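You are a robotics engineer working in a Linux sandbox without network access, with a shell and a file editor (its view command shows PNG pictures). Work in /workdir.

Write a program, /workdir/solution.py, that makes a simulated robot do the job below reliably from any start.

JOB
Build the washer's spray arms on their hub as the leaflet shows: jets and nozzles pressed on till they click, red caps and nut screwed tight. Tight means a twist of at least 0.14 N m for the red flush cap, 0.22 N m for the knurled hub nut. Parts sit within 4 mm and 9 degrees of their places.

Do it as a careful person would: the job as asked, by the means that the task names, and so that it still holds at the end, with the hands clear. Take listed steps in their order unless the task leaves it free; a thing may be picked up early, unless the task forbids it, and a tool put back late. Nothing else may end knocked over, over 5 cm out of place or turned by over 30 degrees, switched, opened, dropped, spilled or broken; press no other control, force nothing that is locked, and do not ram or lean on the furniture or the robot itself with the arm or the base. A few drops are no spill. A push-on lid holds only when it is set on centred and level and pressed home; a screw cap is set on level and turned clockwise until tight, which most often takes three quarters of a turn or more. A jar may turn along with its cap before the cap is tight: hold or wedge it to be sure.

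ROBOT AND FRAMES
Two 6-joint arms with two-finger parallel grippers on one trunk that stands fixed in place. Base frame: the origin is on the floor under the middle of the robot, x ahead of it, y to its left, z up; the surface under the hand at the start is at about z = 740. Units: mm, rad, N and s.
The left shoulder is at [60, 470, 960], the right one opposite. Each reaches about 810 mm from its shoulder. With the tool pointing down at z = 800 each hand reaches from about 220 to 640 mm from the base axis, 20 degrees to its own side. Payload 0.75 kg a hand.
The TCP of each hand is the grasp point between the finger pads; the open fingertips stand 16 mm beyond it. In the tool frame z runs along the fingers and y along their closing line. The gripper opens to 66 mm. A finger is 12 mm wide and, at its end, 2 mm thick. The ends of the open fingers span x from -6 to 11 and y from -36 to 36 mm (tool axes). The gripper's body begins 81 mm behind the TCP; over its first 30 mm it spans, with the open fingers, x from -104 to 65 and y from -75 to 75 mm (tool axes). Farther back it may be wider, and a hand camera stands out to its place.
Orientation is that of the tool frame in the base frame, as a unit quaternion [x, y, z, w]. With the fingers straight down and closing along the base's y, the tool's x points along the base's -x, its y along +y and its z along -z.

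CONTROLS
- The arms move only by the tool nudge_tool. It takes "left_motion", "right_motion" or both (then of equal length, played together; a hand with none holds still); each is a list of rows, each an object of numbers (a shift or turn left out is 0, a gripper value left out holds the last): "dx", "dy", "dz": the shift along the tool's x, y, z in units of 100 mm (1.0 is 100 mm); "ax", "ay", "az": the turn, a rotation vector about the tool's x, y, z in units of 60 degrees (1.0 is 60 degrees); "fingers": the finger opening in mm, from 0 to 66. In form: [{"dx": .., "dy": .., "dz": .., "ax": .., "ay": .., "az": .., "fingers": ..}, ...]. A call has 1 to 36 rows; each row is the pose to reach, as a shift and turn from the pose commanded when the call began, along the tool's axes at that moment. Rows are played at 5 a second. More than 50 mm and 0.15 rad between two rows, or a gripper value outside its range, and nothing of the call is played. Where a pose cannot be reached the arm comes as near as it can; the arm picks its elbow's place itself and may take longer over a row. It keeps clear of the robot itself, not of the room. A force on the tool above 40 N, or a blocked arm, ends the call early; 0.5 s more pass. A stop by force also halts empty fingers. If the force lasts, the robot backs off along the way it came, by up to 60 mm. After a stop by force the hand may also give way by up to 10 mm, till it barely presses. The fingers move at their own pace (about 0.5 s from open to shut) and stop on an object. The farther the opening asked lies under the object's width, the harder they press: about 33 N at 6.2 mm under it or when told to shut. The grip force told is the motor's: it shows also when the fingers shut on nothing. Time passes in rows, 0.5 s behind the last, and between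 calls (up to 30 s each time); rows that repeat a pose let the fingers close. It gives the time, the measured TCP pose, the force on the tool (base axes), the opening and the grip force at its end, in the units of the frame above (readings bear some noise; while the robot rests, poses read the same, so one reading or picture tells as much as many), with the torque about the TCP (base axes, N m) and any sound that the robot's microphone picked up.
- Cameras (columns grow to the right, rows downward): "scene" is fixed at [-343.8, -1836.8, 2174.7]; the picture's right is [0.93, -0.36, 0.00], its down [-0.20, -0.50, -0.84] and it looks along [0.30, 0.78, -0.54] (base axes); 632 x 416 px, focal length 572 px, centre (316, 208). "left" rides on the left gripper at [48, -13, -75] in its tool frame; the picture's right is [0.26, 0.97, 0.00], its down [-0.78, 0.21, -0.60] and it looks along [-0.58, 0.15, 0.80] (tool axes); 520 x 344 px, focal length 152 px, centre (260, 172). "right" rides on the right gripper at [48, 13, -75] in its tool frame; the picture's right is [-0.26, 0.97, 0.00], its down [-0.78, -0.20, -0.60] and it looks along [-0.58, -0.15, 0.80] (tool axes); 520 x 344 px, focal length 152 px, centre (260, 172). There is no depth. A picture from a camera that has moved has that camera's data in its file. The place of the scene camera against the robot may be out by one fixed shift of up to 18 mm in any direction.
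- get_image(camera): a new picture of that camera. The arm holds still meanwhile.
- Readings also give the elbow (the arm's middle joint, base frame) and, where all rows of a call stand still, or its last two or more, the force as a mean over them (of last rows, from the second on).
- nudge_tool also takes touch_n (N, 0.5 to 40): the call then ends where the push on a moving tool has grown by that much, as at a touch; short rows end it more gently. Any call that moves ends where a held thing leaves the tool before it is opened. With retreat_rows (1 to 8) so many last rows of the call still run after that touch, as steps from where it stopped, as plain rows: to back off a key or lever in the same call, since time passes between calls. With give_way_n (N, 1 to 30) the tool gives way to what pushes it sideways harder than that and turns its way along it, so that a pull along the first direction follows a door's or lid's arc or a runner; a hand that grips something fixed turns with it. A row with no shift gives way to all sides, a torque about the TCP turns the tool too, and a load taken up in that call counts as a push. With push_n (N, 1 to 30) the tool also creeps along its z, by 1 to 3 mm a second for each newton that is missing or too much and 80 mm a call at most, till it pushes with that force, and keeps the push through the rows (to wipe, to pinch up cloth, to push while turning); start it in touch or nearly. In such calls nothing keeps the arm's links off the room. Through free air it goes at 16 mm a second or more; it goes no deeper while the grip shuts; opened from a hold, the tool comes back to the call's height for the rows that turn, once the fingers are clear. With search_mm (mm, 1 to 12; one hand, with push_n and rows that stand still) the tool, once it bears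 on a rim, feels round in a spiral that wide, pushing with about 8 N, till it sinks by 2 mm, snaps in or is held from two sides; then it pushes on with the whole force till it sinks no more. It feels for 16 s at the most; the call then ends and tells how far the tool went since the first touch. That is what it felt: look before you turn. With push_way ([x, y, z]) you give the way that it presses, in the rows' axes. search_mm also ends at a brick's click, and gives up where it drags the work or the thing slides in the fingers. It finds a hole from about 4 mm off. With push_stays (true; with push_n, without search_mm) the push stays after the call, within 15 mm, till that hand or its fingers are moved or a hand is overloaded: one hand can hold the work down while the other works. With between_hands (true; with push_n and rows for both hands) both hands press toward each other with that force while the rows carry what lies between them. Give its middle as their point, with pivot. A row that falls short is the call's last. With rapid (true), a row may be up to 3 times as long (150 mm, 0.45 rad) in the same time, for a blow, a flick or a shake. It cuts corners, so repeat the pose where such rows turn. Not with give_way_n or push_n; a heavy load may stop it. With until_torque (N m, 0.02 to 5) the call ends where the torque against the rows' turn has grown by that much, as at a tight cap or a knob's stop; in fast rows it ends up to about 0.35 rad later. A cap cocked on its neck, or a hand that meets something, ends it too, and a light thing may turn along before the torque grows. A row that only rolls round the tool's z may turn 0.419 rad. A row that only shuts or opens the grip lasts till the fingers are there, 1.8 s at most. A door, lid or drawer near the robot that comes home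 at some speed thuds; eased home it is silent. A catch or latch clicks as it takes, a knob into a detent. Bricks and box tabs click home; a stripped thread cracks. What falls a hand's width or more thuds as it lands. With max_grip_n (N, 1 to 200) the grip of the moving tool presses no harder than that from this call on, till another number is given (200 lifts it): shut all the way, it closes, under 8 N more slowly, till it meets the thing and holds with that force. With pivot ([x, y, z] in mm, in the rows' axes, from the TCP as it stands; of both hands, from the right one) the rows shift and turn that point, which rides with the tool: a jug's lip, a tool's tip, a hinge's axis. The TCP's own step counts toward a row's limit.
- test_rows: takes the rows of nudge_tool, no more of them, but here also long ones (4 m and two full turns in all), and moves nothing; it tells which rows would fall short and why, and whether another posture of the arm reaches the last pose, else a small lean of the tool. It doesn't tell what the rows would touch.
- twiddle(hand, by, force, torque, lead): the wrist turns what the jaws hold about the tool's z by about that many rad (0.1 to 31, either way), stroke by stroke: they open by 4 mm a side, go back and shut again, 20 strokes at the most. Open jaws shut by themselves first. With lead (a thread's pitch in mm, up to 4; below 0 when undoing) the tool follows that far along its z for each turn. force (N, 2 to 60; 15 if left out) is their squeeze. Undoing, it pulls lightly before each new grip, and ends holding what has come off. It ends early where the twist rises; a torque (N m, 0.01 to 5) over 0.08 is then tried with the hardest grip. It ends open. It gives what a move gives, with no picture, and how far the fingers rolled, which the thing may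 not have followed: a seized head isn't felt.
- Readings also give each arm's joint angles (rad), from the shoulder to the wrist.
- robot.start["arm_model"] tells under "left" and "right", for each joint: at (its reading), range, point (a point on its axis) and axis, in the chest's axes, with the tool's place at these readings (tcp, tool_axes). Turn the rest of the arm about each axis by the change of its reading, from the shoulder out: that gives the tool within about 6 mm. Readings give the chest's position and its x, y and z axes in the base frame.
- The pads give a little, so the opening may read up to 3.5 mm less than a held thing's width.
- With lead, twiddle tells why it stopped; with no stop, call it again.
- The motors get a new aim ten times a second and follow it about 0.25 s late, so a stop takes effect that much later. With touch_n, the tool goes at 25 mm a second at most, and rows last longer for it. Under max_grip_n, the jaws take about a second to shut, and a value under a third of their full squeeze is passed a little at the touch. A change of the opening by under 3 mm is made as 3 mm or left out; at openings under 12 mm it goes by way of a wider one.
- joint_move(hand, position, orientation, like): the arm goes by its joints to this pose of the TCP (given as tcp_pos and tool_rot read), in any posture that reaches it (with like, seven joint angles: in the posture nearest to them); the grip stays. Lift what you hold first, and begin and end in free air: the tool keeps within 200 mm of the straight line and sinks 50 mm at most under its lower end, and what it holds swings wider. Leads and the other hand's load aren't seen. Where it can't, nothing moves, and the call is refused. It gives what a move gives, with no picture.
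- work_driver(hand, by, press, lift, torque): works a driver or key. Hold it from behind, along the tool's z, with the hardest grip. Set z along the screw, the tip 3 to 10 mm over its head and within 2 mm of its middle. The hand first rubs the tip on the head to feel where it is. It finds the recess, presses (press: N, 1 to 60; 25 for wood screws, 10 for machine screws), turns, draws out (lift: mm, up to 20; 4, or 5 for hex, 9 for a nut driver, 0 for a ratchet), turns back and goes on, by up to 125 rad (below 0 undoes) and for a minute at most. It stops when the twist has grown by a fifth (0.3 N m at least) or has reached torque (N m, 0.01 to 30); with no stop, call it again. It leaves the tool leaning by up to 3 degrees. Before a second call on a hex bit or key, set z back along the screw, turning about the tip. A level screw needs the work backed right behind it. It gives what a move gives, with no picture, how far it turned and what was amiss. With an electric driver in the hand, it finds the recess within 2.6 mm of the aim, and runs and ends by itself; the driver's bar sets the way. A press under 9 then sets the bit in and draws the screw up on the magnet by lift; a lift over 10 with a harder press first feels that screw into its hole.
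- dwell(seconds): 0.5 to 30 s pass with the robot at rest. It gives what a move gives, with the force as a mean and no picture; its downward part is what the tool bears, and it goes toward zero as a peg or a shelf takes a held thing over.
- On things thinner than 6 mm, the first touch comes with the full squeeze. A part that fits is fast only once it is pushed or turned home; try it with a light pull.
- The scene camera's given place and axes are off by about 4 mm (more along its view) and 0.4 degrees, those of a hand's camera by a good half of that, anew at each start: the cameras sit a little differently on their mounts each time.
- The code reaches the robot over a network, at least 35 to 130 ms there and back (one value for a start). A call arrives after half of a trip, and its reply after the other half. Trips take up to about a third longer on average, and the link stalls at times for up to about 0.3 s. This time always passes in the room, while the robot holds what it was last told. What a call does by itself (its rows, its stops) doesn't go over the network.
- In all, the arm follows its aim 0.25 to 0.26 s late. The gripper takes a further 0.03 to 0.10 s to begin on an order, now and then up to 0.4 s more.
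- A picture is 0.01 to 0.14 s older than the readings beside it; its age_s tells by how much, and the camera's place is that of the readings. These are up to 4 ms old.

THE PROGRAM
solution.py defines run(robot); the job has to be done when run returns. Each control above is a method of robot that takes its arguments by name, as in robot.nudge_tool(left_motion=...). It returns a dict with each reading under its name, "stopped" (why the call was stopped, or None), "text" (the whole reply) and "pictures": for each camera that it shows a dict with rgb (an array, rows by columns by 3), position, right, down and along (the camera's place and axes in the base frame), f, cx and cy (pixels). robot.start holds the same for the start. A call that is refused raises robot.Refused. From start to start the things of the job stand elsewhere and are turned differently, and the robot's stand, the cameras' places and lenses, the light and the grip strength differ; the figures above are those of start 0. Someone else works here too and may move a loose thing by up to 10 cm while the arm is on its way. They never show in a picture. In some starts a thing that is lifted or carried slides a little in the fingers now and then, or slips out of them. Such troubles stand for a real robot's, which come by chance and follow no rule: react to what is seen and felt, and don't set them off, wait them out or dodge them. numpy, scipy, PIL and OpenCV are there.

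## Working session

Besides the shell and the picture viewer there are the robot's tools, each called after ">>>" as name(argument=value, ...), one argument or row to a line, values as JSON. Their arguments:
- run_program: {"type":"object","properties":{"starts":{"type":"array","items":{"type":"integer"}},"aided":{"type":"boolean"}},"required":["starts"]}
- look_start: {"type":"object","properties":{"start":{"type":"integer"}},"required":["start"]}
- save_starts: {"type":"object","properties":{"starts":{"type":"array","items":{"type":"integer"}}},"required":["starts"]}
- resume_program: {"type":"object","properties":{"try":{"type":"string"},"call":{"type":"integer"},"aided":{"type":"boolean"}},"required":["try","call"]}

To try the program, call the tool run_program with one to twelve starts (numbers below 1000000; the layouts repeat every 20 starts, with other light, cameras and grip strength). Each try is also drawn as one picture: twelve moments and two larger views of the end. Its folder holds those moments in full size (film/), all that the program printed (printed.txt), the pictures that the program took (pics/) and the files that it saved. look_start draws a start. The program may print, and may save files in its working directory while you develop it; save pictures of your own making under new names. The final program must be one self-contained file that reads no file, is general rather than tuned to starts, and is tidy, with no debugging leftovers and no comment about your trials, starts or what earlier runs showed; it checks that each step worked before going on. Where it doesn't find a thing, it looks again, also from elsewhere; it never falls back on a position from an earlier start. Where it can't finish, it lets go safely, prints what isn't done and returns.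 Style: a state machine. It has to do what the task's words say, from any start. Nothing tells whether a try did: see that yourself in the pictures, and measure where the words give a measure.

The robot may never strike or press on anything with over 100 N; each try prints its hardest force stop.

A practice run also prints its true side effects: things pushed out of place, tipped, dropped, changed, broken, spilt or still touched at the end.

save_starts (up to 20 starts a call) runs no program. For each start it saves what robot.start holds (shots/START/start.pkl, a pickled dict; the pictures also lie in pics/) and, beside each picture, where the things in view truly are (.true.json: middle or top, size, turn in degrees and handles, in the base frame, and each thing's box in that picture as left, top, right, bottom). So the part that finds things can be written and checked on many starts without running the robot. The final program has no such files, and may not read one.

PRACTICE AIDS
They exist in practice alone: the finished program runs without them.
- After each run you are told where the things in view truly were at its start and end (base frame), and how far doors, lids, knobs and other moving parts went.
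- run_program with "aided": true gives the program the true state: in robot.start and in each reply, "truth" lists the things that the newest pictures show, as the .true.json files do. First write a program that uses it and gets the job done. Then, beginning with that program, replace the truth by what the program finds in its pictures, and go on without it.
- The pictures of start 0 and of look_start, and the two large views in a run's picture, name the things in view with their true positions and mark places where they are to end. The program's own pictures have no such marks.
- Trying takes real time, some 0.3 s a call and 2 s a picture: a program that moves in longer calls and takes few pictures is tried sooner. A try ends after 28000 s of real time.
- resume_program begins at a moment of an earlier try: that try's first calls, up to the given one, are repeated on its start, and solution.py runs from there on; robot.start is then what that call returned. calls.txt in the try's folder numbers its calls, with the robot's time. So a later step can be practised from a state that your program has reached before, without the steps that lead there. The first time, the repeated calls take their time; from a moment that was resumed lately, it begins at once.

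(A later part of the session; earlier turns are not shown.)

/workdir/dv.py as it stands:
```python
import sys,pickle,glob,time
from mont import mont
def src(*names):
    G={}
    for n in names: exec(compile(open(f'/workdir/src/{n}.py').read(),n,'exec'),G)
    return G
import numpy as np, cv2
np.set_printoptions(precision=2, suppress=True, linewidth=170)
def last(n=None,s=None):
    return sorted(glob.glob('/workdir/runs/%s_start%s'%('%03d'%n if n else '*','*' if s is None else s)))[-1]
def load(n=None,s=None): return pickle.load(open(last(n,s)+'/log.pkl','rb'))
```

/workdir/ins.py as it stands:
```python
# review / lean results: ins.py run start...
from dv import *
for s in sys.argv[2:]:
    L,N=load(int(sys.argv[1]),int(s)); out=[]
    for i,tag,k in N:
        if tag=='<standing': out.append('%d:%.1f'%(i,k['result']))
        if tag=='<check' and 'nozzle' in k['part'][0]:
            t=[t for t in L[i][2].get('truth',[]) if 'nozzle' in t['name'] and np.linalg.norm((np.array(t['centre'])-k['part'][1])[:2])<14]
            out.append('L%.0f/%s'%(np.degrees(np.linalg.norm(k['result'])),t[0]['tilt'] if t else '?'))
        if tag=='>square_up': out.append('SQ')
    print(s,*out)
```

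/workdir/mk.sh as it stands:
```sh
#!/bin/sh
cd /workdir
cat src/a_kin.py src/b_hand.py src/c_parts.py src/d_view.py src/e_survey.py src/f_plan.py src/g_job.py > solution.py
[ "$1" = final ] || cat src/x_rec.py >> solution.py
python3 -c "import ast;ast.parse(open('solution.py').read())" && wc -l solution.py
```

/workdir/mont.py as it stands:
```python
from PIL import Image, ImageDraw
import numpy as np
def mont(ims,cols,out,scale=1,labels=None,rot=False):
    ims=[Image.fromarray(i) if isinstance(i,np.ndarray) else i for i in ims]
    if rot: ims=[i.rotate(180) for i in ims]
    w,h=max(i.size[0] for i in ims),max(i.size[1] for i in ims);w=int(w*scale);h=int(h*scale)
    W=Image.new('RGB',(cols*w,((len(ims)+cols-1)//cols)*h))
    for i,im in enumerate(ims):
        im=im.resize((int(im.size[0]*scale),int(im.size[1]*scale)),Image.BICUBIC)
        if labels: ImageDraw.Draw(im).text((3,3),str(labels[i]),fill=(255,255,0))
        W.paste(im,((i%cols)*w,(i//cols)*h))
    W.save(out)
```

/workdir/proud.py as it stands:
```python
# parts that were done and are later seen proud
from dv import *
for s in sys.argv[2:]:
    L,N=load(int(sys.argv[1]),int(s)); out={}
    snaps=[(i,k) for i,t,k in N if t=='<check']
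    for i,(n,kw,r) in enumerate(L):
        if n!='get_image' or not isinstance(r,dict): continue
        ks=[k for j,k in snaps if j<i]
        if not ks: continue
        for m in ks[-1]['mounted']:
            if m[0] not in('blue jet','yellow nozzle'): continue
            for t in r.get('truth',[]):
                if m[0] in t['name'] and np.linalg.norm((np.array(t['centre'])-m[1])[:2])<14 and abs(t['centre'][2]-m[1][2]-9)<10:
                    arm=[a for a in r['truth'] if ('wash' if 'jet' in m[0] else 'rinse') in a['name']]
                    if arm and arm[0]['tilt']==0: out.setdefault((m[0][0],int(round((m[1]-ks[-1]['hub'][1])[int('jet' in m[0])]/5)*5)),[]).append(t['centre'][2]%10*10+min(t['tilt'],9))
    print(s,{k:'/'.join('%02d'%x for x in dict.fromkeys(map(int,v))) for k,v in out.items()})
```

View /workdir/runs/037_start3/film.png

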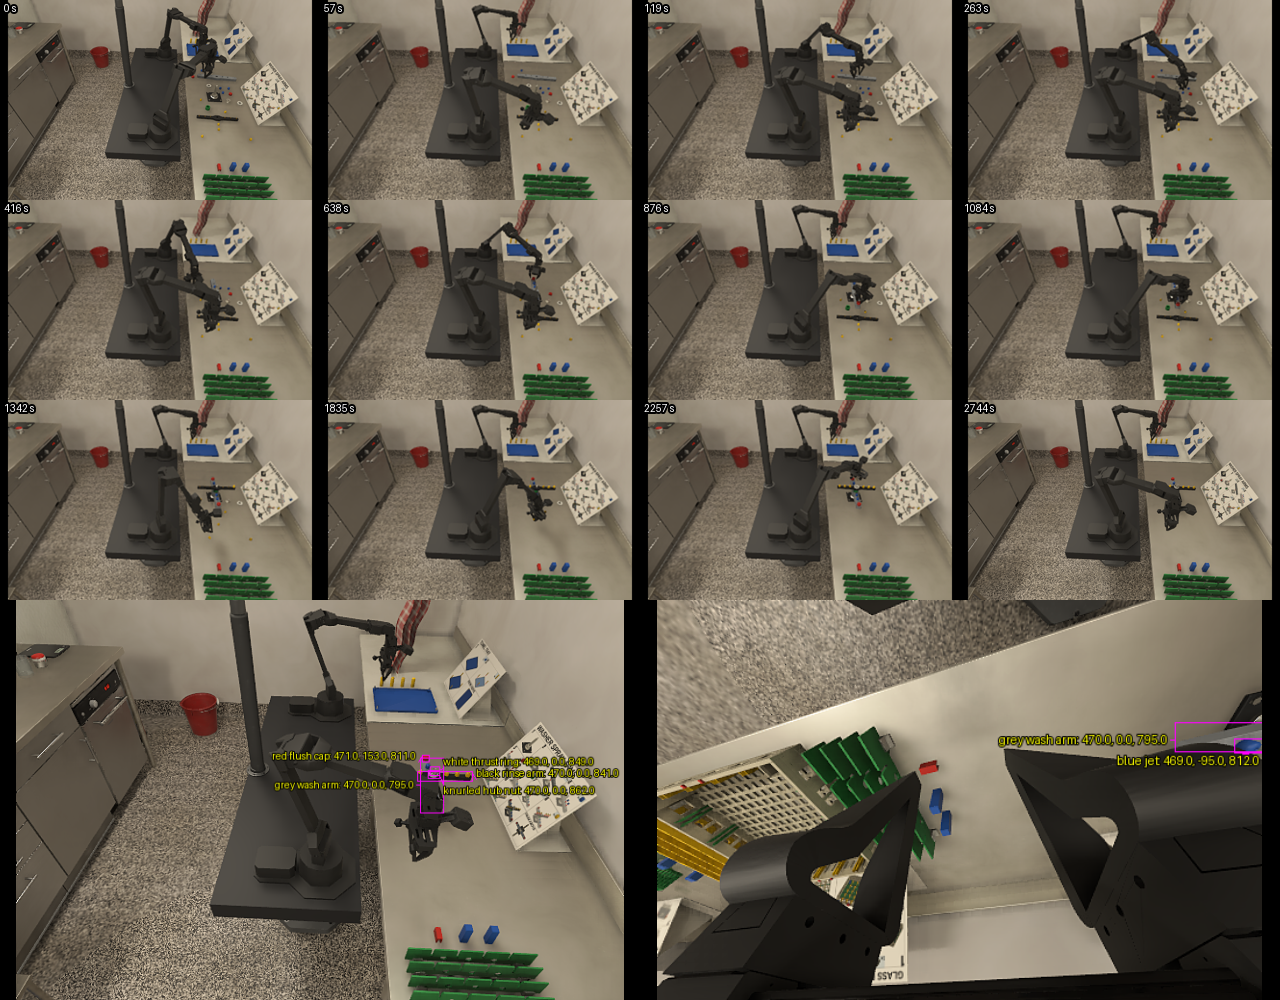

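```bash
cd /workdir && ./mk.sh && cp -r src old/src_038
```

```text
1825 solution.py
```

>>> run_program(
  starts=[20,21,22,23,24,25,26,27,28,29,30,31],
  aided=true,
)

```text
start 20: the program ran to its end; ended at 2846 s after 1571 calls; force stops 0; side effects: none; picture: runs/038_start20/film.png
truly, at the start (base frame, mm): grey wash arm middle [501.0, 338.0, 756.0], turned 1.0 degrees; black rinse arm middle [430.0, -178.0, 752.0], turned 0.0 degrees; green spacer middle [437.0, -243.0, 753.0], turned -52.0 degrees; white thrust ring middle [555.0, 261.0, 744.0], turned 20.0 degrees; white thrust ring middle [629.0, 213.0, 744.0], turned 131.0 degrees; blue jet middle [385.0, 593.0, 749.0], turned 18.0 degrees; blue jet middle [502.0, 415.0, 749.0], turned 17.0 degrees; blue jet middle [390.0, 462.0, 749.0], turned -26.0 degrees; red flush cap middle [331.0, 469.0, 748.0], turned -65.0 degrees; red flush cap middle [604.0, 432.0, 748.0], turned -29.0 degrees; yellow nozzle middle [425.0, -129.0, 748.0], turned 18.0 degrees; yellow nozzle middle [321.0, -24.0, 748.0], turned 177.0 degrees; yellow nozzle middle [548.0, -225.0, 748.0], turned -10.0 degrees; yellow nozzle middle [323.0, 143.0, 748.0], turned 46.0 degrees; yellow nozzle middle [372.0, 148.0, 748.0], turned -154.0 degrees; yellow nozzle middle [504.0, -333.0, 748.0], turned -88.0 degrees
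truly, at the end (base frame, mm): grey wash arm middle [470.0, 100.0, 795.0], turned -90.0 degrees; black rinse arm middle [430.0, -178.0, 752.0], turned 0.0 degrees; green spacer middle [473.0, 103.0, 857.0], turned -50.0 degrees; white thrust ring middle [555.0, 261.0, 744.0], turned 20.0 degrees; blue jet middle [471.0, 150.0, 812.0], turned -71.0 degrees; blue jet middle [470.0, 50.0, 812.0], turned -69.0 degrees; blue jet middle [470.0, 5.0, 812.0], turned -134.0 degrees; blue jet middle [471.0, 195.0, 812.0], turned -64.0 degrees; red flush cap middle [471.0, 253.0, 811.0], turned -55.0 degrees; yellow nozzle middle [425.0, -129.0, 748.0], turned 18.0 degrees; yellow nozzle middle [321.0, -24.0, 748.0], turned 177.0 degrees; yellow nozzle middle [548.0, -225.0, 748.0], turned -10.0 degrees; yellow nozzle middle [372.0, 148.0, 748.0], turned -154.0 degrees; yellow nozzle middle [504.0, -333.0, 748.0], turned -88.0 degrees; knurled hub nut middle [412.0, -69.0, 748.0], turned 130.0 degrees; red clip middle [400.0, -515.0, 752.0], turned -90.0 degrees
blue jet: it stood on the rim
blue jet: it stood on the rim
green spacer: it is not seen sitting home
green spacer: it was not found again
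green spacer: it was not found again
green spacer: it was not found again
green spacer: it was not found again
green spacer: it was not found again
green spacer: it was not found again
green spacer: it was not found again
green spacer: it was not found again
green spacer: it was not found again
green spacer: it was not found again
green spacer: it was not found again
green spacer: it was not found again
green spacer: it was not found again
green spacer: it was not found again
Not done: green spacer, rinse arm, yellow nozzle, yellow nozzle, yellow nozzle, yellow nozzle, yellow nozzle, yellow nozzle, white ring, hub nut

start 21: the program ran to its end; ended at 1884 s after 1167 calls; force stops 0; side effects: none; picture: runs/038_start21/film.png
truly, at the start (base frame, mm): grey wash arm middle [437.0, 306.0, 756.0], turned -1.0 degrees; black rinse arm middle [460.0, -231.0, 752.0], turned -14.0 degrees; green spacer middle [306.0, -10.0, 753.0], turned 120.0 degrees; white thrust ring middle [601.0, -19.0, 744.0], turned -166.0 degrees; white thrust ring middle [269.0, 162.0, 744.0], turned 145.0 degrees; blue jet middle [522.0, 157.0, 749.0], turned -106.0 degrees; blue jet middle [365.0, 196.0, 749.0], turned -1.0 degrees; blue jet middle [360.0, 399.0, 749.0], turned -67.0 degrees; blue jet middle [302.0, 429.0, 749.0], turned 138.0 degrees; red flush cap middle [603.0, 376.0, 748.0], turned -114.0 degrees; red flush cap middle [407.0, 506.0, 748.0], turned -67.0 degrees; yellow nozzle middle [285.0, -174.0, 748.0], turned -11.0 degrees; yellow nozzle middle [404.0, -343.0, 748.0], turned 163.0 degrees; yellow nozzle middle [290.0, -429.0, 748.0], turned 55.0 degrees; yellow nozzle middle [631.0, -134.0, 748.0], turned 4.0 degrees; yellow nozzle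 middle [437.0, 146.0, 748.0], turned 141.0 degrees
truly, at the end (base frame, mm): grey wash arm middle [420.0, 50.0, 795.0], turned -90.0 degrees; black rinse arm middle [420.0, 50.0, 841.0], turned -180.0 degrees; white thrust ring middle [419.0, 50.0, 849.0], turned 147.0 degrees; blue jet middle [421.0, 100.0, 812.0], turned -119.0 degrees; blue jet middle [420.0, -45.0, 812.0], turned -61.0 degrees; blue jet middle [420.0, 0.0, 812.0], turned 173.0 degrees; blue jet middle [421.0, 145.0, 812.0], turned 105.0 degrees; red flush cap middle [419.0, -103.0, 811.0], turned -132.0 degrees; red flush cap middle [421.0, 203.0, 811.0], turned -110.0 degrees; yellow nozzle middle [550.0, 51.0, 853.0], turned 31.0 degrees; yellow nozzle middle [370.0, 50.0, 853.0], turned 162.0 degrees; yellow nozzle middle [470.0, 50.0, 853.0], turned 13.0 degrees; yellow nozzle middle [510.0, 51.0, 853.0], turned 118.0 degrees; knurled hub nut middle [420.0, 50.0, 862.0], turned 8.0 degrees; red clip middle [350.0, -565.0, 752.0], turned -90.0 degrees; blue stacking post middle [420.0, -570.0, 775.0], turned -90.0 degrees
The spray arms are built.

start 22: the program ran to its end; ended at 2123 s after 1263 calls; force stops 0; side effects: none; picture: runs/038_start22/film.png
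truly, at the start (base frame, mm): grey wash arm middle [462.0, 221.0, 756.0], turned 5.0 degrees; black rinse arm middle [443.0, -259.0, 752.0], turned -14.0 degrees; green spacer middle [385.0, 142.0, 753.0], turned 96.0 degrees; white thrust ring middle [464.0, 398.0, 744.0], turned 47.0 degrees; white thrust ring middle [616.0, 135.0, 744.0], turned 77.0 degrees; blue jet middle [474.0, -172.0, 749.0], turned 102.0 degrees; blue jet middle [389.0, 362.0, 749.0], turned -146.0 degrees; blue jet middle [436.0, 298.0, 749.0], turned -53.0 degrees; blue jet middle [411.0, 55.0, 749.0], turned 126.0 degrees; red flush cap middle [528.0, 77.0, 748.0], turned -147.0 degrees; red flush cap middle [547.0, 345.0, 748.0], turned -171.0 degrees; yellow nozzle middle [311.0, -390.0, 748.0], turned -65.0 degrees; yellow nozzle middle [361.0, -37.0, 748.0], turned -99.0 degrees; yellow nozzle middle [355.0, -100.0, 748.0], turned 34.0 degrees; yellow nozzle middle [567.0, -22.0, 748.0], turned -157.0 degrees; yellow nozzle middle [386.0, -154.0, 748.0], turned 43.0 degrees
truly, at the end (base frame, mm): grey wash arm middle [470.0, -50.0, 795.0], turned -91.0 degrees; black rinse arm middle [470.0, -50.0, 841.0], turned -1.0 degrees; white thrust ring middle [471.0, -50.0, 849.0], turned 34.0 degrees; blue jet middle [472.0, 0.0, 812.0], turned 158.0 degrees; blue jet middle [468.0, -145.0, 812.0], turned 126.0 degrees; blue jet middle [473.0, 45.0, 812.0], turned -74.0 degrees; blue jet middle [469.0, -100.0, 812.0], turned 141.0 degrees; red flush cap middle [466.0, -203.0, 811.0], turned 105.0 degrees; yellow nozzle middle [420.0, -48.0, 854.0], turned -106.0 degrees; yellow nozzle middle [520.0, -51.0, 854.0], turned -8.0 degrees; knurled hub nut middle [470.0, -50.0, 862.0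], turned -57.0 degrees; red clip middle [400.0, -665.0, 752.0], turned -90.0 degrees; blue stacking post middle [470.0, -670.0, 775.0], turned -90.0 degrees; green divider middle [465.0, -736.0, 776.0], turned 0.0 degrees; blue stacking post middle [540.0, -670.0, 775.0], turned -90.0 degrees; blue tray middle [460.0, 720.0, 755.0], turned -90.0 degrees
wash arm: the fingers shut to 0 mm
The spray arms are built.

start 23: the program ran to its end; ended at 1952 s after 1228 calls; force stops 0; side effects: none; picture: runs/038_start23/film.png
truly, at the start (base frame, mm): grey wash arm middle [531.0, 258.0, 756.0], turned -6.0 degrees; black rinse arm middle [456.0, -233.0, 752.0], turned 178.0 degrees; green spacer middle [400.0, -137.0, 753.0], turned -148.0 degrees; white thrust ring middle [659.0, -64.0, 744.0], turned 34.0 degrees; white thrust ring middle [448.0, 141.0, 744.0], turned 172.0 degrees; blue jet middle [610.0, 113.0, 749.0], turned 3.0 degrees; blue jet middle [541.0, 112.0, 749.0], turned 164.0 degrees; blue jet middle [552.0, 54.0, 749.0], turned 141.0 degrees; blue jet middle [412.0, 371.0, 749.0], turned 19.0 degrees; red flush cap middle [609.0, 41.0, 748.0], turned -111.0 degrees; red flush cap middle [322.0, 263.0, 748.0], turned 34.0 degrees; yellow nozzle middle [455.0, -289.0, 748.0], turned -41.0 degrees; yellow nozzle middle [450.0, -334.0, 748.0], turned -159.0 degrees; yellow nozzle middle [641.0, -405.0, 748.0], turned -75.0 degrees; yellow nozzle middle [331.0, -397.0, 748.0], turned 35.0 degrees; yellow nozzle middle [526.0, -166.0, 748.0], turned 116.0 degrees
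truly, at the end (base frame, mm): grey wash arm middle [470.0, 0.0, 795.0], turned -89.0 degrees; black rinse arm middle [470.0, 0.0, 841.0], turned 180.0 degrees; green spacer middle [471.0, 0.0, 816.0], turned -101.0 degrees; white thrust ring middle [470.0, -1.0, 849.0], turned 3.0 degrees; blue jet middle [471.0, -50.0, 812.0], turned -46.0 degrees; blue jet middle [471.0, -95.0, 812.0], turned -154.0 degrees; blue jet middle [469.0, 95.0, 812.0], turned -7.0 degrees; red flush cap middle [472.0, -153.0, 811.0], turned 170.0 degrees; red flush cap middle [469.0, 153.0, 811.0], turned 36.0 degrees; yellow nozzle middle [560.0, -1.0, 853.0], turned -24.0 degrees; yellow nozzle middle [600.0, -1.0, 854.0], turned -137.0 degrees; yellow nozzle middle [520.0, 0.0, 853.0], turned -81.0 degrees; yellow nozzle middle [380.0, 1.0, 853.0], turned 14.0 degrees; yellow nozzle middle [341.0, 1.0, 853.0], turned 171.0 degrees; yellow nozzle middle [421.0, 1.0, 853.0], turned 78.0 degrees; knurled hub nut middle [470.0, 0.0, 862.0], turned 21.0 degrees
red cap: it stood on the rim
The spray arms are built.

start 24: the program ran to its end; ended at 1955 s after 1222 calls; force stops 0; side effects: none; picture: runs/038_start24/film.png
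truly, at the start (base frame, mm): grey wash arm middle [470.0, 245.0, 756.0], turned 0.0 degrees; black rinse arm middle [480.0, -429.0, 752.0], turned -40.0 degrees; green spacer middle [478.0, -154.0, 753.0], turned 122.0 degrees; white thrust ring middle [358.0, -108.0, 744.0], turned -175.0 degrees; white thrust ring middle [277.0, 149.0, 744.0], turned 38.0 degrees; blue jet middle [367.0, 20.0, 749.0], turned -7.0 degrees; blue jet middle [423.0, 184.0, 749.0], turned -112.0 degrees; blue jet middle [359.0, -45.0, 749.0], turned 82.0 degrees; red flush cap middle [371.0, 402.0, 748.0], turned -99.0 degrees; red flush cap middle [628.0, 359.0, 748.0], turned -120.0 degrees; yellow nozzle middle [514.0, -233.0, 748.0], turned -41.0 degrees; yellow nozzle middle [624.0, 71.0, 748.0], turned -60.0 degrees; yellow nozzle middle [372.0, -239.0, 748.0], turned -57.0 degrees; knurled hub nut middle [477.0, 106.0, 748.0], turned 164.0 degrees
truly, at the end (base frame, mm): grey wash arm middle [470.0, 0.0, 795.0], turned -92.0 degrees; black rinse arm middle [470.0, 1.0, 841.0], turned -1.0 degrees; white thrust ring middle [471.0, 0.0, 849.0], turned 132.0 degrees; blue jet middle [468.0, -50.0, 812.0], turned -9.0 degrees; blue jet middle [467.0, -95.0, 812.0], turned -173.0 degrees; blue jet middle [474.0, 95.0, 812.0], turned 176.0 degrees; blue jet middle [472.0, 50.0, 812.0], turned 94.0 degrees; red flush cap middle [476.0, 153.0, 811.0], turned -125.0 degrees; red flush cap middle [464.0, -153.0, 811.0], turned 169.0 degrees; yellow nozzle middle [420.0, 1.0, 854.0], turned -18.0 degrees; yellow nozzle middle [600.0, -2.0, 854.0], turned -37.0 degrees; yellow nozzle middle [520.0, 0.0, 853.0], turned 154.0 degrees; yellow nozzle middle [560.0, -1.0, 854.0],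 turned 24.0 degrees; knurled hub nut middle [470.0, 0.0, 862.0], turned 87.0 degrees; red clip middle [400.0, -615.0, 752.0], turned -90.0 degrees; blue stacking post middle [470.0, -620.0, 775.0], turned -90.0 degrees
blue jet: the blue jet is not where it was
red cap: it stood on the rim
The spray arms are built.

start 25: the program ran to its end; ended at 1876 s after 1183 calls; force stops 0; side effects: none; picture: runs/038_start25/film.png
truly, at the start (base frame, mm): grey wash arm middle [490.0, 195.0, 756.0], turned 0.0 degrees; black rinse arm middle [466.0, -279.0, 752.0], turned -1.0 degrees; green spacer middle [573.0, -32.0, 753.0], turned -82.0 degrees; white thrust ring middle [362.0, -36.0, 744.0], turned -151.0 degrees; white thrust ring middle [409.0, 343.0, 744.0], turned 110.0 degrees; blue jet middle [375.0, 76.0, 749.0], turned 155.0 degrees; blue jet middle [331.0, 307.0, 749.0], turned 96.0 degrees; blue jet middle [304.0, 61.0, 749.0], turned -26.0 degrees; red flush cap middle [360.0, 29.0, 748.0], turned -79.0 degrees; red flush cap middle [587.0, 297.0, 748.0], turned -148.0 degrees; yellow nozzle middle [514.0, -388.0, 748.0], turned 106.0 degrees; yellow nozzle middle [557.0, -137.0, 748.0], turned -61.0 degrees; yellow nozzle middle [332.0, -341.0, 748.0], turned -55.0 degrees; yellow nozzle middle [614.0, -396.0, 748.0], turned -127.0 degrees; yellow nozzle middle [341.0, -155.0, 748.0], turned -108.0 degrees; knurled hub nut middle [415.0, -171.0, 748.0], turned 171.0 degrees
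truly, at the end (base frame, mm): grey wash arm middle [470.0, -50.0, 795.0], turned -91.0 degrees; black rinse arm middle [470.0, -50.0, 841.0], turned -1.0 degrees; white thrust ring middle [469.0, -50.0, 849.0], turned 138.0 degrees; blue jet middle [472.0, 45.0, 812.0], turned 159.0 degrees; blue jet middle [471.0, 0.0, 812.0], turned 92.0 degrees; blue jet middle [468.0, -145.0, 812.0], turned 35.0 degrees; blue jet middle [469.0, -100.0, 812.0], turned -37.0 degrees; red flush cap middle [467.0, -203.0, 811.0], turned -102.0 degrees; red flush cap middle [473.0, 103.0, 811.0], turned -174.0 degrees; yellow nozzle middle [340.0, -47.0, 853.0], turned -10.0 degrees; yellow nozzle middle [520.0, -51.0, 854.0], turned 165.0 degrees; yellow nozzle middle [560.0, -52.0, 854.0], turned -104.0 degrees; yellow nozzle middle [380.0, -48.0, 854.0], turned -40.0 degrees; yellow nozzle middle [600.0, -52.0, 854.0], turned -75.0 degrees; yellow nozzle middle [420.0, -48.0, 854.0], turned -110.0 degrees; knurled hub nut middle [470.0, -50.0, 862.0], turned -176.0 degrees
blue jet: the blue jet is not where it was
The spray arms are built.

start 26: the program ran to its end; ended at 2228 s after 1409 calls; force stops 0; side effects: none; picture: runs/038_start26/film.png
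truly, at the start (base frame, mm): grey wash arm middle [520.0, 195.0, 756.0], turned 0.0 degrees; black rinse arm middle [454.0, -433.0, 752.0], turned 74.0 degrees; green spacer middle [540.0, 95.0, 753.0], turned -23.0 degrees; white thrust ring middle [634.0, -93.0, 744.0], turned -130.0 degrees; white thrust ring middle [376.0, 57.0, 744.0], turned 114.0 degrees; blue jet middle [426.0, 348.0, 749.0], turned -169.0 degrees; blue jet middle [550.0, 257.0, 749.0], turned 124.0 degrees; blue jet middle [435.0, 104.0, 749.0], turned -48.0 degrees; blue jet middle [482.0, 299.0, 749.0], turned -157.0 degrees; red flush cap middle [418.0, 272.0, 748.0], turned 114.0 degrees; red flush cap middle [587.0, 341.0, 748.0], turned -102.0 degrees; yellow nozzle middle [428.0, -94.0, 748.0], turned 102.0 degrees; yellow nozzle middle [408.0, -171.0, 748.0], turned -52.0 degrees; yellow nozzle middle [641.0, -194.0, 748.0], turned -153.0 degrees; yellow nozzle middle [496.0, -242.0, 748.0], turned -113.0 degrees; yellow nozzle middle [701.0, -355.0, 748.0], turned 120.0 degrees
truly, at the end (base frame, mm): grey wash arm middle [520.0, -50.0, 795.0], turned -93.0 degrees; black rinse arm middle [520.0, -50.0, 841.0], turned -3.0 degrees; green spacer middle [520.0, -50.0, 816.0], turned -45.0 degrees; white thrust ring middle [520.0, -51.0, 849.0], turned 14.0 degrees; blue jet middle [516.0, -145.0, 812.0], turned 91.0 degrees; blue jet middle [522.0, 0.0, 812.0], turned 85.0 degrees; blue jet middle [518.0, -100.0, 812.0], turned -54.0 degrees; blue jet middle [525.0, 45.0, 812.0], turned 137.0 degrees; red flush cap middle [513.0, -203.0, 811.0], turned 52.0 degrees; red flush cap middle [527.0, 103.0, 811.0], turned -128.0 degrees; yellow nozzle middle [430.0, -45.0,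 854.0], turned 63.0 degrees; yellow nozzle middle [650.0, -58.0, 854.0], turned -70.0 degrees; yellow nozzle middle [570.0, -53.0, 854.0], turned -158.0 degrees; yellow nozzle middle [470.0, -47.0, 853.0], turned -122.0 degrees; yellow nozzle middle [610.0, -56.0, 853.0], turned 109.0 degrees; yellow nozzle middle [390.0, -42.0, 853.0], turned 2.0 degrees
red cap: the left hand was stopped: stopped in row 1 (left hand): the held thing left the tool; the commanded pose is now the 
yellow nozzle: it did not click
The spray arms are built.

start 27: the program ran to its end; ended at 1925 s after 1209 calls; force stops 0; side effects: none; picture: runs/038_start27/film.png
truly, at the start (base frame, mm): grey wash arm middle [458.0, 342.0, 756.0], turned 0.0 degrees; black rinse arm middle [613.0, -238.0, 752.0], turned 99.0 degrees; green spacer middle [501.0, -7.0, 753.0], turned 164.0 degrees; white thrust ring middle [564.0, 194.0, 744.0], turned 117.0 degrees; white thrust ring middle [595.0, 124.0, 744.0], turned -47.0 degrees; blue jet middle [382.0, 103.0, 749.0], turned -6.0 degrees; blue jet middle [368.0, 285.0, 749.0], turned -157.0 degrees; blue jet middle [417.0, 409.0, 749.0], turned 173.0 degrees; red flush cap middle [510.0, 483.0, 748.0], turned -138.0 degrees; red flush cap middle [630.0, 417.0, 748.0], turned 152.0 degrees; yellow nozzle middle [292.0, 194.0, 748.0], turned 131.0 degrees; yellow nozzle middle [341.0, -81.0, 748.0], turned 174.0 degrees; yellow nozzle middle [590.0, 28.0, 748.0], turned 3.0 degrees; yellow nozzle middle [395.0, -114.0, 748.0], turned 102.0 degrees; yellow nozzle middle [399.0, -30.0, 748.0], turned 40.0 degrees; knurled hub nut middle [526.0, -166.0, 748.0], turned 20.0 degrees
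truly, at the end (base frame, mm): grey wash arm middle [470.0, 100.0, 795.0], turned -92.0 degrees; black rinse arm middle [470.0, 100.0, 841.0], turned 179.0 degrees; green spacer middle [471.0, 100.0, 816.0], turned 156.0 degrees; white thrust ring middle [469.0, 100.0, 849.0], turned 148.0 degrees; blue jet middle [467.0, 5.0, 812.0], turned 2.0 degrees; blue jet middle [469.0, 50.0, 812.0], turned -64.0 degrees; blue jet middle [472.0, 150.0, 812.0], turned 163.0 degrees; blue jet middle [473.0, 195.0, 812.0], turned 158.0 degrees; red flush cap middle [475.0, 253.0, 811.0], turned -169.0 degrees; red flush cap middle [466.0, -53.0, 811.0], turned 81.0 degrees; yellow nozzle middle [419.0, 100.0, 854.0], turned 107.0 degrees; yellow nozzle middle [560.0, 99.0, 854.0], turned -149.0 degrees; yellow nozzle middle [600.0, 99.0, 854.0], turned 126.0 degrees; yellow nozzle middle [520.0, 99.0, 854.0], turned 26.0 degrees; knurled hub nut middle [470.0, 100.0, 862.0], turned -26.0 degrees; red clip middle [400.0, -515.0, 752.0], turned -90.0 degrees
red cap: the left hand was stopped: stopped in row 3 (left hand): the held thing left the tool; the commanded pose is now the 
rinse arm: the left hand was stopped: stopped in row 4 (left hand): the held thing left the tool; the commanded pose is now the 
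yellow nozzle: the yellow nozzle is not where it was
The spray arms are built.

start 28: the program ran to its end; ended at 2255 s after 1376 calls; force stops 0; side effects: none; picture: runs/038_start28/film.png
truly, at the start (base frame, mm): grey wash arm middle [557.0, 400.0, 756.0], turned -5.0 degrees; black rinse arm middle [603.0, -274.0, 752.0], turned 1.0 degrees; green spacer middle [543.0, 83.0, 753.0], turned -147.0 degrees; white thrust ring middle [595.0, 0.0, 744.0], turned -29.0 degrees; white thrust ring middle [332.0, -15.0, 744.0], turned 179.0 degrees; blue jet middle [342.0, 41.0, 749.0], turned 138.0 degrees; blue jet middle [291.0, 102.0, 749.0], turned -169.0 degrees; blue jet middle [427.0, 296.0, 749.0], turned 50.0 degrees; red flush cap middle [458.0, 75.0, 748.0], turned 103.0 degrees; red flush cap middle [508.0, 145.0, 748.0], turned -5.0 degrees; yellow nozzle middle [312.0, -368.0, 748.0], turned -107.0 degrees; yellow nozzle middle [328.0, -231.0, 748.0], turned -89.0 degrees; knurled hub nut middle [398.0, -188.0, 748.0], turned -101.0 degrees
truly, at the end (base frame, mm): grey wash arm middle [470.0, -50.0, 795.0], turned -90.0 degrees; black rinse arm middle [470.0, -50.0, 841.0], turned 0.0 degrees; green spacer middle [470.0, -50.0, 816.0], turned -121.0 degrees; white thrust ring middle [471.0, -50.0, 849.0], turned -156.0 degrees; blue jet middle [470.0, -100.0, 812.0], turned 132.0 degrees; blue jet middle [471.0, 0.0, 812.0], turned -153.0 degrees; blue jet middle [471.0, 45.0, 812.0], turned -157.0 degrees; blue jet middle [470.0, -145.0, 812.0], turned -16.0 degrees; red flush cap middle [471.0, 103.0, 811.0], turned 105.0 degrees; red flush cap middle [470.0, -203.0, 811.0], turned -142.0 degrees; yellow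 nozzle middle [380.0, -49.0, 853.0], turned 120.0 degrees; yellow nozzle middle [560.0, -50.0, 853.0], turned -98.0 degrees; yellow nozzle middle [340.0, -49.0, 854.0], turned 151.0 degrees; yellow nozzle middle [600.0, -51.0, 853.0], turned -35.0 degrees; knurled hub nut middle [470.0, -50.0, 862.0], turned -99.0 degrees; red clip middle [400.0, -665.0, 752.0], turned -90.0 degrees
yellow nozzle: it did not click
The spray arms are built.

start 29: the program ran to its end; ended at 2084 s after 1293 calls; force stops 0; side effects: none; picture: runs/038_start29/film.png
truly, at the start (base frame, mm): grey wash arm middle [470.0, 245.0, 756.0], turned 0.0 degrees; black rinse arm middle [479.0, -257.0, 752.0], turned 2.0 degrees; green spacer middle [537.0, -165.0, 753.0], turned -24.0 degrees; white thrust ring middle [401.0, 338.0, 744.0], turned -37.0 degrees; white thrust ring middle [532.0, 134.0, 744.0], turned 17.0 degrees; blue jet middle [368.0, 44.0, 749.0], turned -35.0 degrees; blue jet middle [581.0, -63.0, 749.0], turned -140.0 degrees; blue jet middle [585.0, -21.0, 749.0], turned -4.0 degrees; blue jet middle [600.0, 306.0, 749.0], turned -48.0 degrees; red flush cap middle [534.0, 336.0, 748.0], turned 95.0 degrees; red flush cap middle [612.0, 55.0, 748.0], turned 150.0 degrees; yellow nozzle middle [453.0, -122.0, 748.0], turned 122.0 degrees; yellow nozzle middle [339.0, -110.0, 748.0], turned -177.0 degrees; yellow nozzle middle [301.0, -47.0, 748.0], turned 55.0 degrees; yellow nozzle middle [476.0, 91.0, 748.0], turned -37.0 degrees; yellow nozzle middle [534.0, -328.0, 748.0], turned 93.0 degrees
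truly, at the end (base frame, mm): grey wash arm middle [470.0, 0.0, 795.0], turned -92.0 degrees; black rinse arm middle [470.0, 0.0, 841.0], turned 0.0 degrees; green spacer middle [470.0, 0.0, 816.0], turned -74.0 degrees; white thrust ring middle [470.0, 1.0, 849.0], turned -80.0 degrees; blue jet middle [468.0, -50.0, 812.0], turned -26.0 degrees; blue jet middle [467.0, -95.0, 812.0], turned -119.0 degrees; blue jet middle [474.0, 95.0, 812.0], turned -9.0 degrees; blue jet middle [472.0, 50.0, 812.0], turned -79.0 degrees; red flush cap middle [476.0, 153.0, 811.0], turned 65.0 degrees; red flush cap middle [464.0, -153.0, 811.0], turned 140.0 degrees; yellow nozzle middle [520.0, 0.0, 853.0], turned 48.0 degrees; yellow nozzle middle [600.0, 0.0, 853.0], turned -170.0 degrees; yellow nozzle middle [559.0, 0.0, 855.0], turned 155.0 degrees; yellow nozzle middle [420.0, 0.0, 854.0], turned -62.0 degrees; knurled hub nut middle [470.0, 0.0, 862.0], turned 88.0 degrees; red clip middle [400.0, -615.0, 752.0], turned -90.0 degrees
wash arm: it is not seen sitting home
blue jet: the blue jet is not where it was
blue jet: it stood on the rim
red cap: the right hand was stopped: stopped in row 1 (right hand): the held thing left the tool; the commanded pose is now the
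yellow nozzle: it did not click
The spray arms are built.

start 30: the program ran to its end; ended at 1910 s after 1210 calls; force stops 0; side effects: none; picture: runs/038_start30/film.png
truly, at the start (base frame, mm): grey wash arm middle [449.0, 92.0, 756.0], turned 2.0 degrees; black rinse arm middle [587.0, -626.0, 752.0], turned -20.0 degrees; green spacer middle [587.0, 28.0, 753.0], turned 5.0 degrees; white thrust ring middle [540.0, -75.0, 744.0], turned 70.0 degrees; white thrust ring middle [585.0, -149.0, 744.0], turned 61.0 degrees; blue jet middle [632.0, -245.0, 749.0], turned 52.0 degrees; blue jet middle [676.0, 98.0, 749.0], turned -29.0 degrees; blue jet middle [575.0, 208.0, 749.0], turned -64.0 degrees; blue jet middle [463.0, 203.0, 749.0], turned 49.0 degrees; red flush cap middle [307.0, 190.0, 748.0], turned 36.0 degrees; red flush cap middle [415.0, 183.0, 748.0], turned 159.0 degrees; yellow nozzle middle [424.0, -348.0, 748.0], turned -163.0 degrees; yellow nozzle middle [459.0, -419.0, 748.0], turned 35.0 degrees; yellow nozzle middle [329.0, -325.0, 748.0], turned -148.0 degrees; yellow nozzle middle [518.0, -313.0, 748.0], turned -51.0 degrees; yellow nozzle middle [384.0, -342.0, 748.0], turned -35.0 degrees
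truly, at the end (base frame, mm): grey wash arm middle [470.0, -200.0, 795.0], turned -92.0 degrees; black rinse arm middle [470.0, -200.0, 841.0], turned -1.0 degrees; green spacer middle [471.0, -200.0, 816.0], turned -71.0 degrees; white thrust ring middle [470.0, -200.0, 849.0], turned -46.0 degrees; blue jet middle [472.0, -150.0, 812.0], turned 111.0 degrees; red flush cap middle [465.0, -353.0, 811.0], turned -29.0 degrees; red flush cap middle [475.0, -47.0, 811.0], turned -161.0 degrees; yellow nozzle middle [380.0, -199.0, 854.0], turned -115.0 degrees; yellow nozzle middle [420.0, -200.0, 853.0], turned -140.0 degrees; yellow nozzle middle [340.0, -199.0, 853.0], turned -24.0 degrees; yellow nozzle middle [520.0, -201.0, 853.0], turned -28.0 degrees; knurled hub nut middle [470.0, -200.0, 862.0], turned 169.0 degrees; blue tray middle [460.0, 570.0, 755.0], turned -90.0 degrees; red clip middle [400.0, -815.0, 752.0], turned -90.0 degrees; blue stacking post middle [470.0, -820.0, 775.0], turned -90.0 degrees; blue stacking post middle [540.0, -820.0, 775.0], turned -90.0 degrees
wash arm: the right hand was stopped: stopped in row 5 (right hand): the held thing left the tool; the commanded pose is now the
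blue jet: the fingers shut to 0 mm
red cap: it stood on the rim
The spray arms are built.

start 31: the program ran to its end; ended at 1994 s after 1264 calls; force stops 0; side effects: none; picture: runs/038_start31/film.png
truly, at the start (base frame, mm): grey wash arm middle [500.0, 247.0, 756.0], turned 3.0 degrees; black rinse arm middle [453.0, -256.0, 752.0], turned 8.0 degrees; green spacer middle [314.0, 39.0, 753.0], turned 44.0 degrees; white thrust ring middle [350.0, 318.0, 744.0], turned 176.0 degrees; white thrust ring middle [504.0, 113.0, 744.0], turned -159.0 degrees; blue jet middle [569.0, 180.0, 749.0], turned 152.0 degrees; blue jet middle [608.0, 415.0, 749.0], turned -165.0 degrees; blue jet middle [609.0, 127.0, 749.0], turned 117.0 degrees; blue jet middle [554.0, 395.0, 749.0], turned -49.0 degrees; red flush cap middle [320.0, 422.0, 748.0], turned -43.0 degrees; red flush cap middle [543.0, 339.0, 748.0], turned 162.0 degrees; yellow nozzle middle [484.0, -141.0, 748.0], turned -41.0 degrees; yellow nozzle middle [424.0, -388.0, 748.0], turned 101.0 degrees; yellow nozzle middle [437.0, -189.0, 748.0], turned -2.0 degrees; knurled hub nut middle [381.0, -103.0, 748.0], turned -19.0 degrees
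truly, at the end (base frame, mm): grey wash arm middle [470.0, 0.0, 795.0], turned -91.0 degrees; black rinse arm middle [470.0, 0.0, 841.0], turned -1.0 degrees; green spacer middle [470.0, 0.0, 816.0], turned 45.0 degrees; white thrust ring middle [470.0, -1.0, 849.0], turned -117.0 degrees; blue jet middle [469.0, -95.0, 812.0], turned 157.0 degrees; blue jet middle [471.0, 50.0, 812.0], turned 154.0 degrees; blue jet middle [470.0, -50.0, 812.0], turned 78.0 degrees; blue jet middle [471.0, 95.0, 812.0], turned -82.0 degrees; red flush cap middle [472.0, 153.0, 811.0], turned -72.0 degrees; red flush cap middle [469.0, -153.0, 811.0], turned 112.0 degrees; yellow nozzle middle [420.0, 1.0, 854.0], turned -15.0 degrees; yellow nozzle middle [520.0, -1.0, 854.0], turned -130.0 degrees; yellow nozzle middle [600.0, -4.0, 854.0], turned 2.0 degrees; yellow nozzle middle [560.0, -3.0, 853.0], turned -60.0 degrees; knurled hub nut middle [470.0, 0.0, 862.0], turned -10.0 degrees; red clip middle [400.0, -615.0, 752.0], turned -90.0 degrees
blue jet: it stood on the rim
red cap: the red cap is not where it was
red cap: it stood on the rim
red cap: it stood on the rim
The spray arms are built.
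```

```bash
cd /workdir; S="20 21 22 23 24 25 26 27 28 29 30 31"; python3 ins.py 38 $S; python3 proud.py 38 $S | cut -c1-330; cat > yw.py <<'EOF'
# arm yaw over time (aided)
from dv import *
for s in sys.argv[2:]:
    L,N=load(int(sys.argv[1]),int(s)); out=[]; last=None
    seat={}
    for i,t,k in N:
        if 'seat' in k: seat[i]=k['seat']
    cur=0
    for i,(n,kw,r) in enumerate(L):
        cur=seat.get(i,cur)
        if n=='get_image':
            y={t['name'][:1]:(t['yaw']+45)%90-45 for t in r.get('truth',[]) if ' arm' in t['name'] and t['centre'][2]>790 and t['centre'][2]<845}
            v=(y.get('g',last and last[0]),y.get('b',last and last[1]))
            if v!=last: out.append('%d[%d]%s/%s'%(i,cur,*['-' if a is None else '%.0f'%a for a in v])); last=v
    print(s,*out)
EOF
python3 yw.py 38 24 26 29
```

```text
20 667:inf 732:inf 797:inf 862:inf 927:inf 992:inf 1057:inf 1122:inf 1187:inf 1252:inf 1317:inf 1382:inf 1447:inf 1512:inf
21 L1/0 L3/1 L7/2 SQ L1/1 L1/2 L3/2 L1/? 851:-0.2 851:-1.2 851:-1.4 857:-1.2 857:-1.2 857:-1.4
22 L1/1 L2/1 L1/1 L1/1 L1/1 L1/2 911:0.6 911:0.2 911:0.2 917:0.2 917:-0.2 917:-0.4
23 L4/3 L3/2 L2/1 L2/2 L2/1 L1/2 858:-0.3 858:-0.7 858:-1.3 864:-1.5 864:-1.3 864:-1.3
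24 L2/0 L3/1 L1/1 L1/0 L2/2 L1/0 872:0.4 872:0.4 872:-0.5 878:0.3 878:0.2 878:-0.3
25 L4/1 L2/1 L0/2 L1/0 L1/0 L3/1 861:0.4 861:0.8 861:0.3 867:0.1 867:-0.0 867:-0.3
26 507:0.5 L4/6 L0/0 L3/4 L1/0 L5/6 L0/? 1020:-1.0 1020:-0.6 1020:-0.6 1026:-1.2 1026:-0.2 1026:-0.8
27 427:-1.2 L1/2 L2/3 L1/1 L2/2 L2/3 L0/? 902:-0.7 902:-1.1 902:-1.2 908:-0.9 908:-1.0 908:-1.1
28 L2/0 L2/1 L2/1 L0/0 L1/1 L6/6 SQ L2/2 1016:-0.1 1016:-0.7 1016:-0.9 1022:-0.6 1022:-0.9 1022:-1.0
29 173:-0.3 662:-0.7 L2/1 795:0.8 L2/1 L2/2 L2/2 L1/1 910:0.4 910:0.3 910:-0.7 916:0.1 916:-0.2 916:-0.4
30 L3/4 L2/3 L1/? L1/1 L2/3 L1/1 912:-0.4 912:-0.9 912:-0.9 918:-0.6 918:-0.9 918:-1.4
31 L6/1 SQ L3/3 L3/0 L0/2 L3/3 L3/2 L4/8 923:0.8 923:-0.5 923:-0.7 929:-0.2 929:-0.5 929:-0.1
20 {('b', 50): '20', ('b', 95): '20', ('b', -50): '20', ('b', -95): '20'}
21 {('b', 50): '20', ('b', -50): '20', ('b', 95): '20', ('b', -95): '20', ('y', 130): '30', ('y', 90): '31/30', ('y', 50): '42/41/31', ('y', -50): '42/41/31', ('y', -90): '42', ('y', -130): '31'}
22 {('b', 50): '20', ('b', -50): '20', ('b', 95): '20', ('b', -95): '20', ('y', 130): '31/30/40', ('y', 90): '31/40', ('y', 50): '31/41', ('y', -50): '41', ('y', -90): '31/41', ('y', -130): '42'}
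23 {('b', 50): '20', ('b', -50): '20', ('b', 95): '20', ('b', -95): '20', ('y', 130): '43/42', ('y', 90): '42/32/31', ('y', 50): '31/30', ('y', -50): '42/41/31', ('y', -90): '31/30', ('y', -130): '42/32'}
24 {('b', 50): '20', ('b', -50): '20', ('b', 95): '20', ('b', -95): '20', ('y', 130): '30/40', ('y', 90): '31/30/40', ('y', 50): '31/30/40', ('y', -50): '30/40', ('y', -90): '42', ('y', -130): '40/30'}
25 {('b', 50): '20', ('b', -50): '20', ('b', 95): '20', ('b', -95): '20', ('y', 130): '31/40', ('y', 90): '31/41/40', ('y', 50): '42/41', ('y', -50): '41', ('y', -90): '30/40', ('y', -130): '31'}
26 {('b', 50): '20', ('b', -50): '20', ('b', 95): '20', ('b', -95): '20', ('y', 130): '46/45/44/43/42', ('y', 90): '30/40', ('y', 50): '44/43/42', ('y', -50): '30/40', ('y', -90): '46/45/44'}
27 {('b', 50): '20', ('b', -50): '20', ('b', 95): '20', ('b', -95): '20', ('y', 130): '32/41/31/40', ('y', 90): '43/42/41', ('y', 50): '31/30/40', ('y', -50): '42', ('y', -90): '43/42', ('y', -130): '31'}
28 {('b', 50): '20', ('b', -50): '20', ('b', 95): '20', ('b', -95): '20', ('y', 130): '30/40', ('y', 90): '31/30', ('y', 50): '31/30', ('y', -50): '30', ('y', -90): '41/31', ('y', -130): '46/42'}
29 {('b', 50): '20', ('b', -50): '20', ('b', 95): '20', ('b', -95): '20', ('y', 130): '31/41', ('y', 90): '59/57', ('y', 50): '31/41', ('y', -50): '42/41', ('y', -90): '42', ('y', -130): '41/31'}
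30 {('b', 50): '20', ('b', -50): '20', ('b', 95): '20', ('b', -95): '20', ('y', 130): '44/43', ('y', 90): '43/42', ('y', 50): '31/41', ('y', -50): '41/40/30', ('y', -90): '43', ('y', -130): '31'}
31 {('b', 50): '20', ('b', -50): '20', ('b', 95): '20', ('b', -95): '20', ('y', 130): '31/43/42', ('y', 90): '30', ('y', 50): '42', ('y', -50): '43', ('y', -90): '42/41/31', ('y', -130): '48/47'}
24 6[0]-/- 175[2]0/- 200[3]1/- 256[5]0/- 296[6]1/- 321[6]0/- 333[6]-1/- 394[6]-2/- 409[6]-1/- 466[6]-3/- 477[7]-2/- 521[7]1/- 537[7]0/- 552[7]-1/- 567[7]-2/- 582[7]-3/- 662[8]-2/- 709[10]-2/0 764[12]-2/1 790[13]-2/0 866[11]-2/-1 903[17]-2/0 1212[17]-2/-1
26 6[0]-/- 204[2]0/- 234[3]-2/- 261[4]0/- 289[5]-3/- 330[6]0/- 357[6]-1/- 373[6]2/- 389[6]3/- 435[6]2/- 490[6]0/- 503[6]-3/- 519[6]-1/- 531[7]-3/- 594[7]0/- 612[7]-3/- 692[7]-2/- 708[7]-3/- 747[8]-1/- 816[10]-1/0 869[12]-1/-2 897[13]0/-2 925[13]-1/1 987[15]-1/2 1014[11]-1/1 1050[17]-1/-1 1244[17]-2/-3 1397[17]-3/-3
29 6[0]-/- 164[1]0/- 238[4]3/- 266[5]0/- 293[5]-1/- 307[6]2/- 334[6]-1/- 350[6]-2/- 393[6]-1/- 408[6]-2/- 461[6]-3/- 518[7]2/- 534[7]0/- 549[7]-1/- 591[7]0/- 658[7]-3/- 675[7]-2/- 739[10]-2/0 763[11]-3/0 791[11]-2/0
```

```bash
cd /workdir && ls start0/pics shots | head -30; python3 - <<'EOF'
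import json,glob
f=sorted(glob.glob('/workdir/shots/*/pics/*.true.json'))[0]; print(f); d=json.load(open(f)); print(type(d)); 
print(json.dumps(d)[:2500])
EOF
```

```text
shots:
0
1
10
11
12
13
14
15
16
17
18
19
2
3
4
5
6
7
8
9

start0/pics:
000_left.json
000_left.png
000_right.json
000_right.png
000_scene.json
000_scene.png
/workdir/shots/0/pics/000_left.true.json
<class 'dict'>
{"time_s": 0.0, "things": [{"name": "grey wash arm", "centre": [501.0, 338.0, 756.0], "size": [344.0, 52.0, 33.0], "yaw": 1.0, "tilt": 0, "foot_top_z": [740.0, 773.0], "box": [234, 67, 279, 189]}, {"name": "black rinse arm", "centre": [430.0, -178.0, 752.0], "size": [292.0, 42.0, 24.0], "yaw": 0.0, "tilt": 0, "foot_top_z": [740.0, 764.0], "box": [0, 0, 50, 110]}, {"name": "green spacer", "centre": [437.0, -243.0, 753.0], "size": [34.0, 34.0, 26.0], "yaw": -52.0, "tilt": 0, "foot_top_z": [740.0, 766.0]}, {"name": "white thrust ring", "centre": [555.0, 261.0, 744.0], "size": [40.0, 40.0, 9.0], "yaw": 20.0, "tilt": 0, "foot_top_z": [740.0, 749.0], "box": [214, 142, 228, 155]}, {"name": "white thrust ring", "centre": [629.0, 213.0, 744.0], "size": [40.0, 40.0, 9.0], "yaw": 131.0, "tilt": 0, "foot_top_z": [740.0, 749.0], "box": [195, 159, 209, 171]}, {"name": "blue jet", "centre": [385.0, 593.0, 749.0], "size": [19.0, 19.0, 18.0], "yaw": 18.0, "tilt": 0, "foot_top_z": [740.0, 758.0], "box": [353, 124, 363, 132]}, {"name": "blue jet", "centre": [502.0, 415.0, 749.0], "size": [19.0, 19.0, 18.0], "yaw": 17.0, "tilt": 0, "foot_top_z": [740.0, 758.0], "box": [274, 144, 281, 152]}, {"name": "blue jet", "centre": [695.0, 466.0, 749.0], "size": [19.0, 19.0, 18.0], "yaw": -66.0, "tilt": 0, "foot_top_z": [740.0, 758.0], "box": [269, 195, 275, 201]}, {"name": "blue jet", "centre": [390.0, 462.0, 749.0], "size":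 [19.0, 19.0, 18.0], "yaw": -26.0, "tilt": 0, "foot_top_z": [740.0, 758.0], "box": [307, 110, 317, 119]}, {"name": "red flush cap", "centre": [331.0, 469.0, 748.0], "size": [28.0, 28.0, 16.0], "yaw": -65.0, "tilt": 0, "foot_top_z": [740.0, 756.0], "box": [320, 82, 335, 97]}, {"name": "red flush cap", "centre": [604.0, 432.0, 748.0], "size": [28.0, 28.0, 16.0], "yaw": -29.0, "tilt": 0, "foot_top_z": [740.0, 756.0], "box": [267, 172, 276, 181]}, {"name": "yellow nozzle", "centre": [425.0, -129.0, 748.0], "size": [16.0, 16.0, 17.0], "yaw": 18.0, "tilt": 0, "foot_top_z": [740.0, 757.0], "box": [26, 33, 44, 45]}, {"name": "yellow nozzle", "centre": [321.0, -24.0, 748.0], "size": [16.0, 16.0, 17.0], "yaw": 177.0, "tilt": 0, "foot_top_z": [740.0, 757.0]}, {"name": "yellow nozzle", "centre": [548.0, -225.0, 748.0], "size": [16.0, 16.0, 17.0], "yaw": -10.0, "tilt": 0, "foot_top_z": [740.0, 757.0], "box": [5, 86, 22, 94]}, {"name": "yellow nozzle", "centre": [323.0, 143.0, 748.0], "size": [16.0, 16.0, 17.0], "yaw": 46.0, "tilt": 0, "foot_top_z": [740.0, 757.0], "box": [172, 2
```

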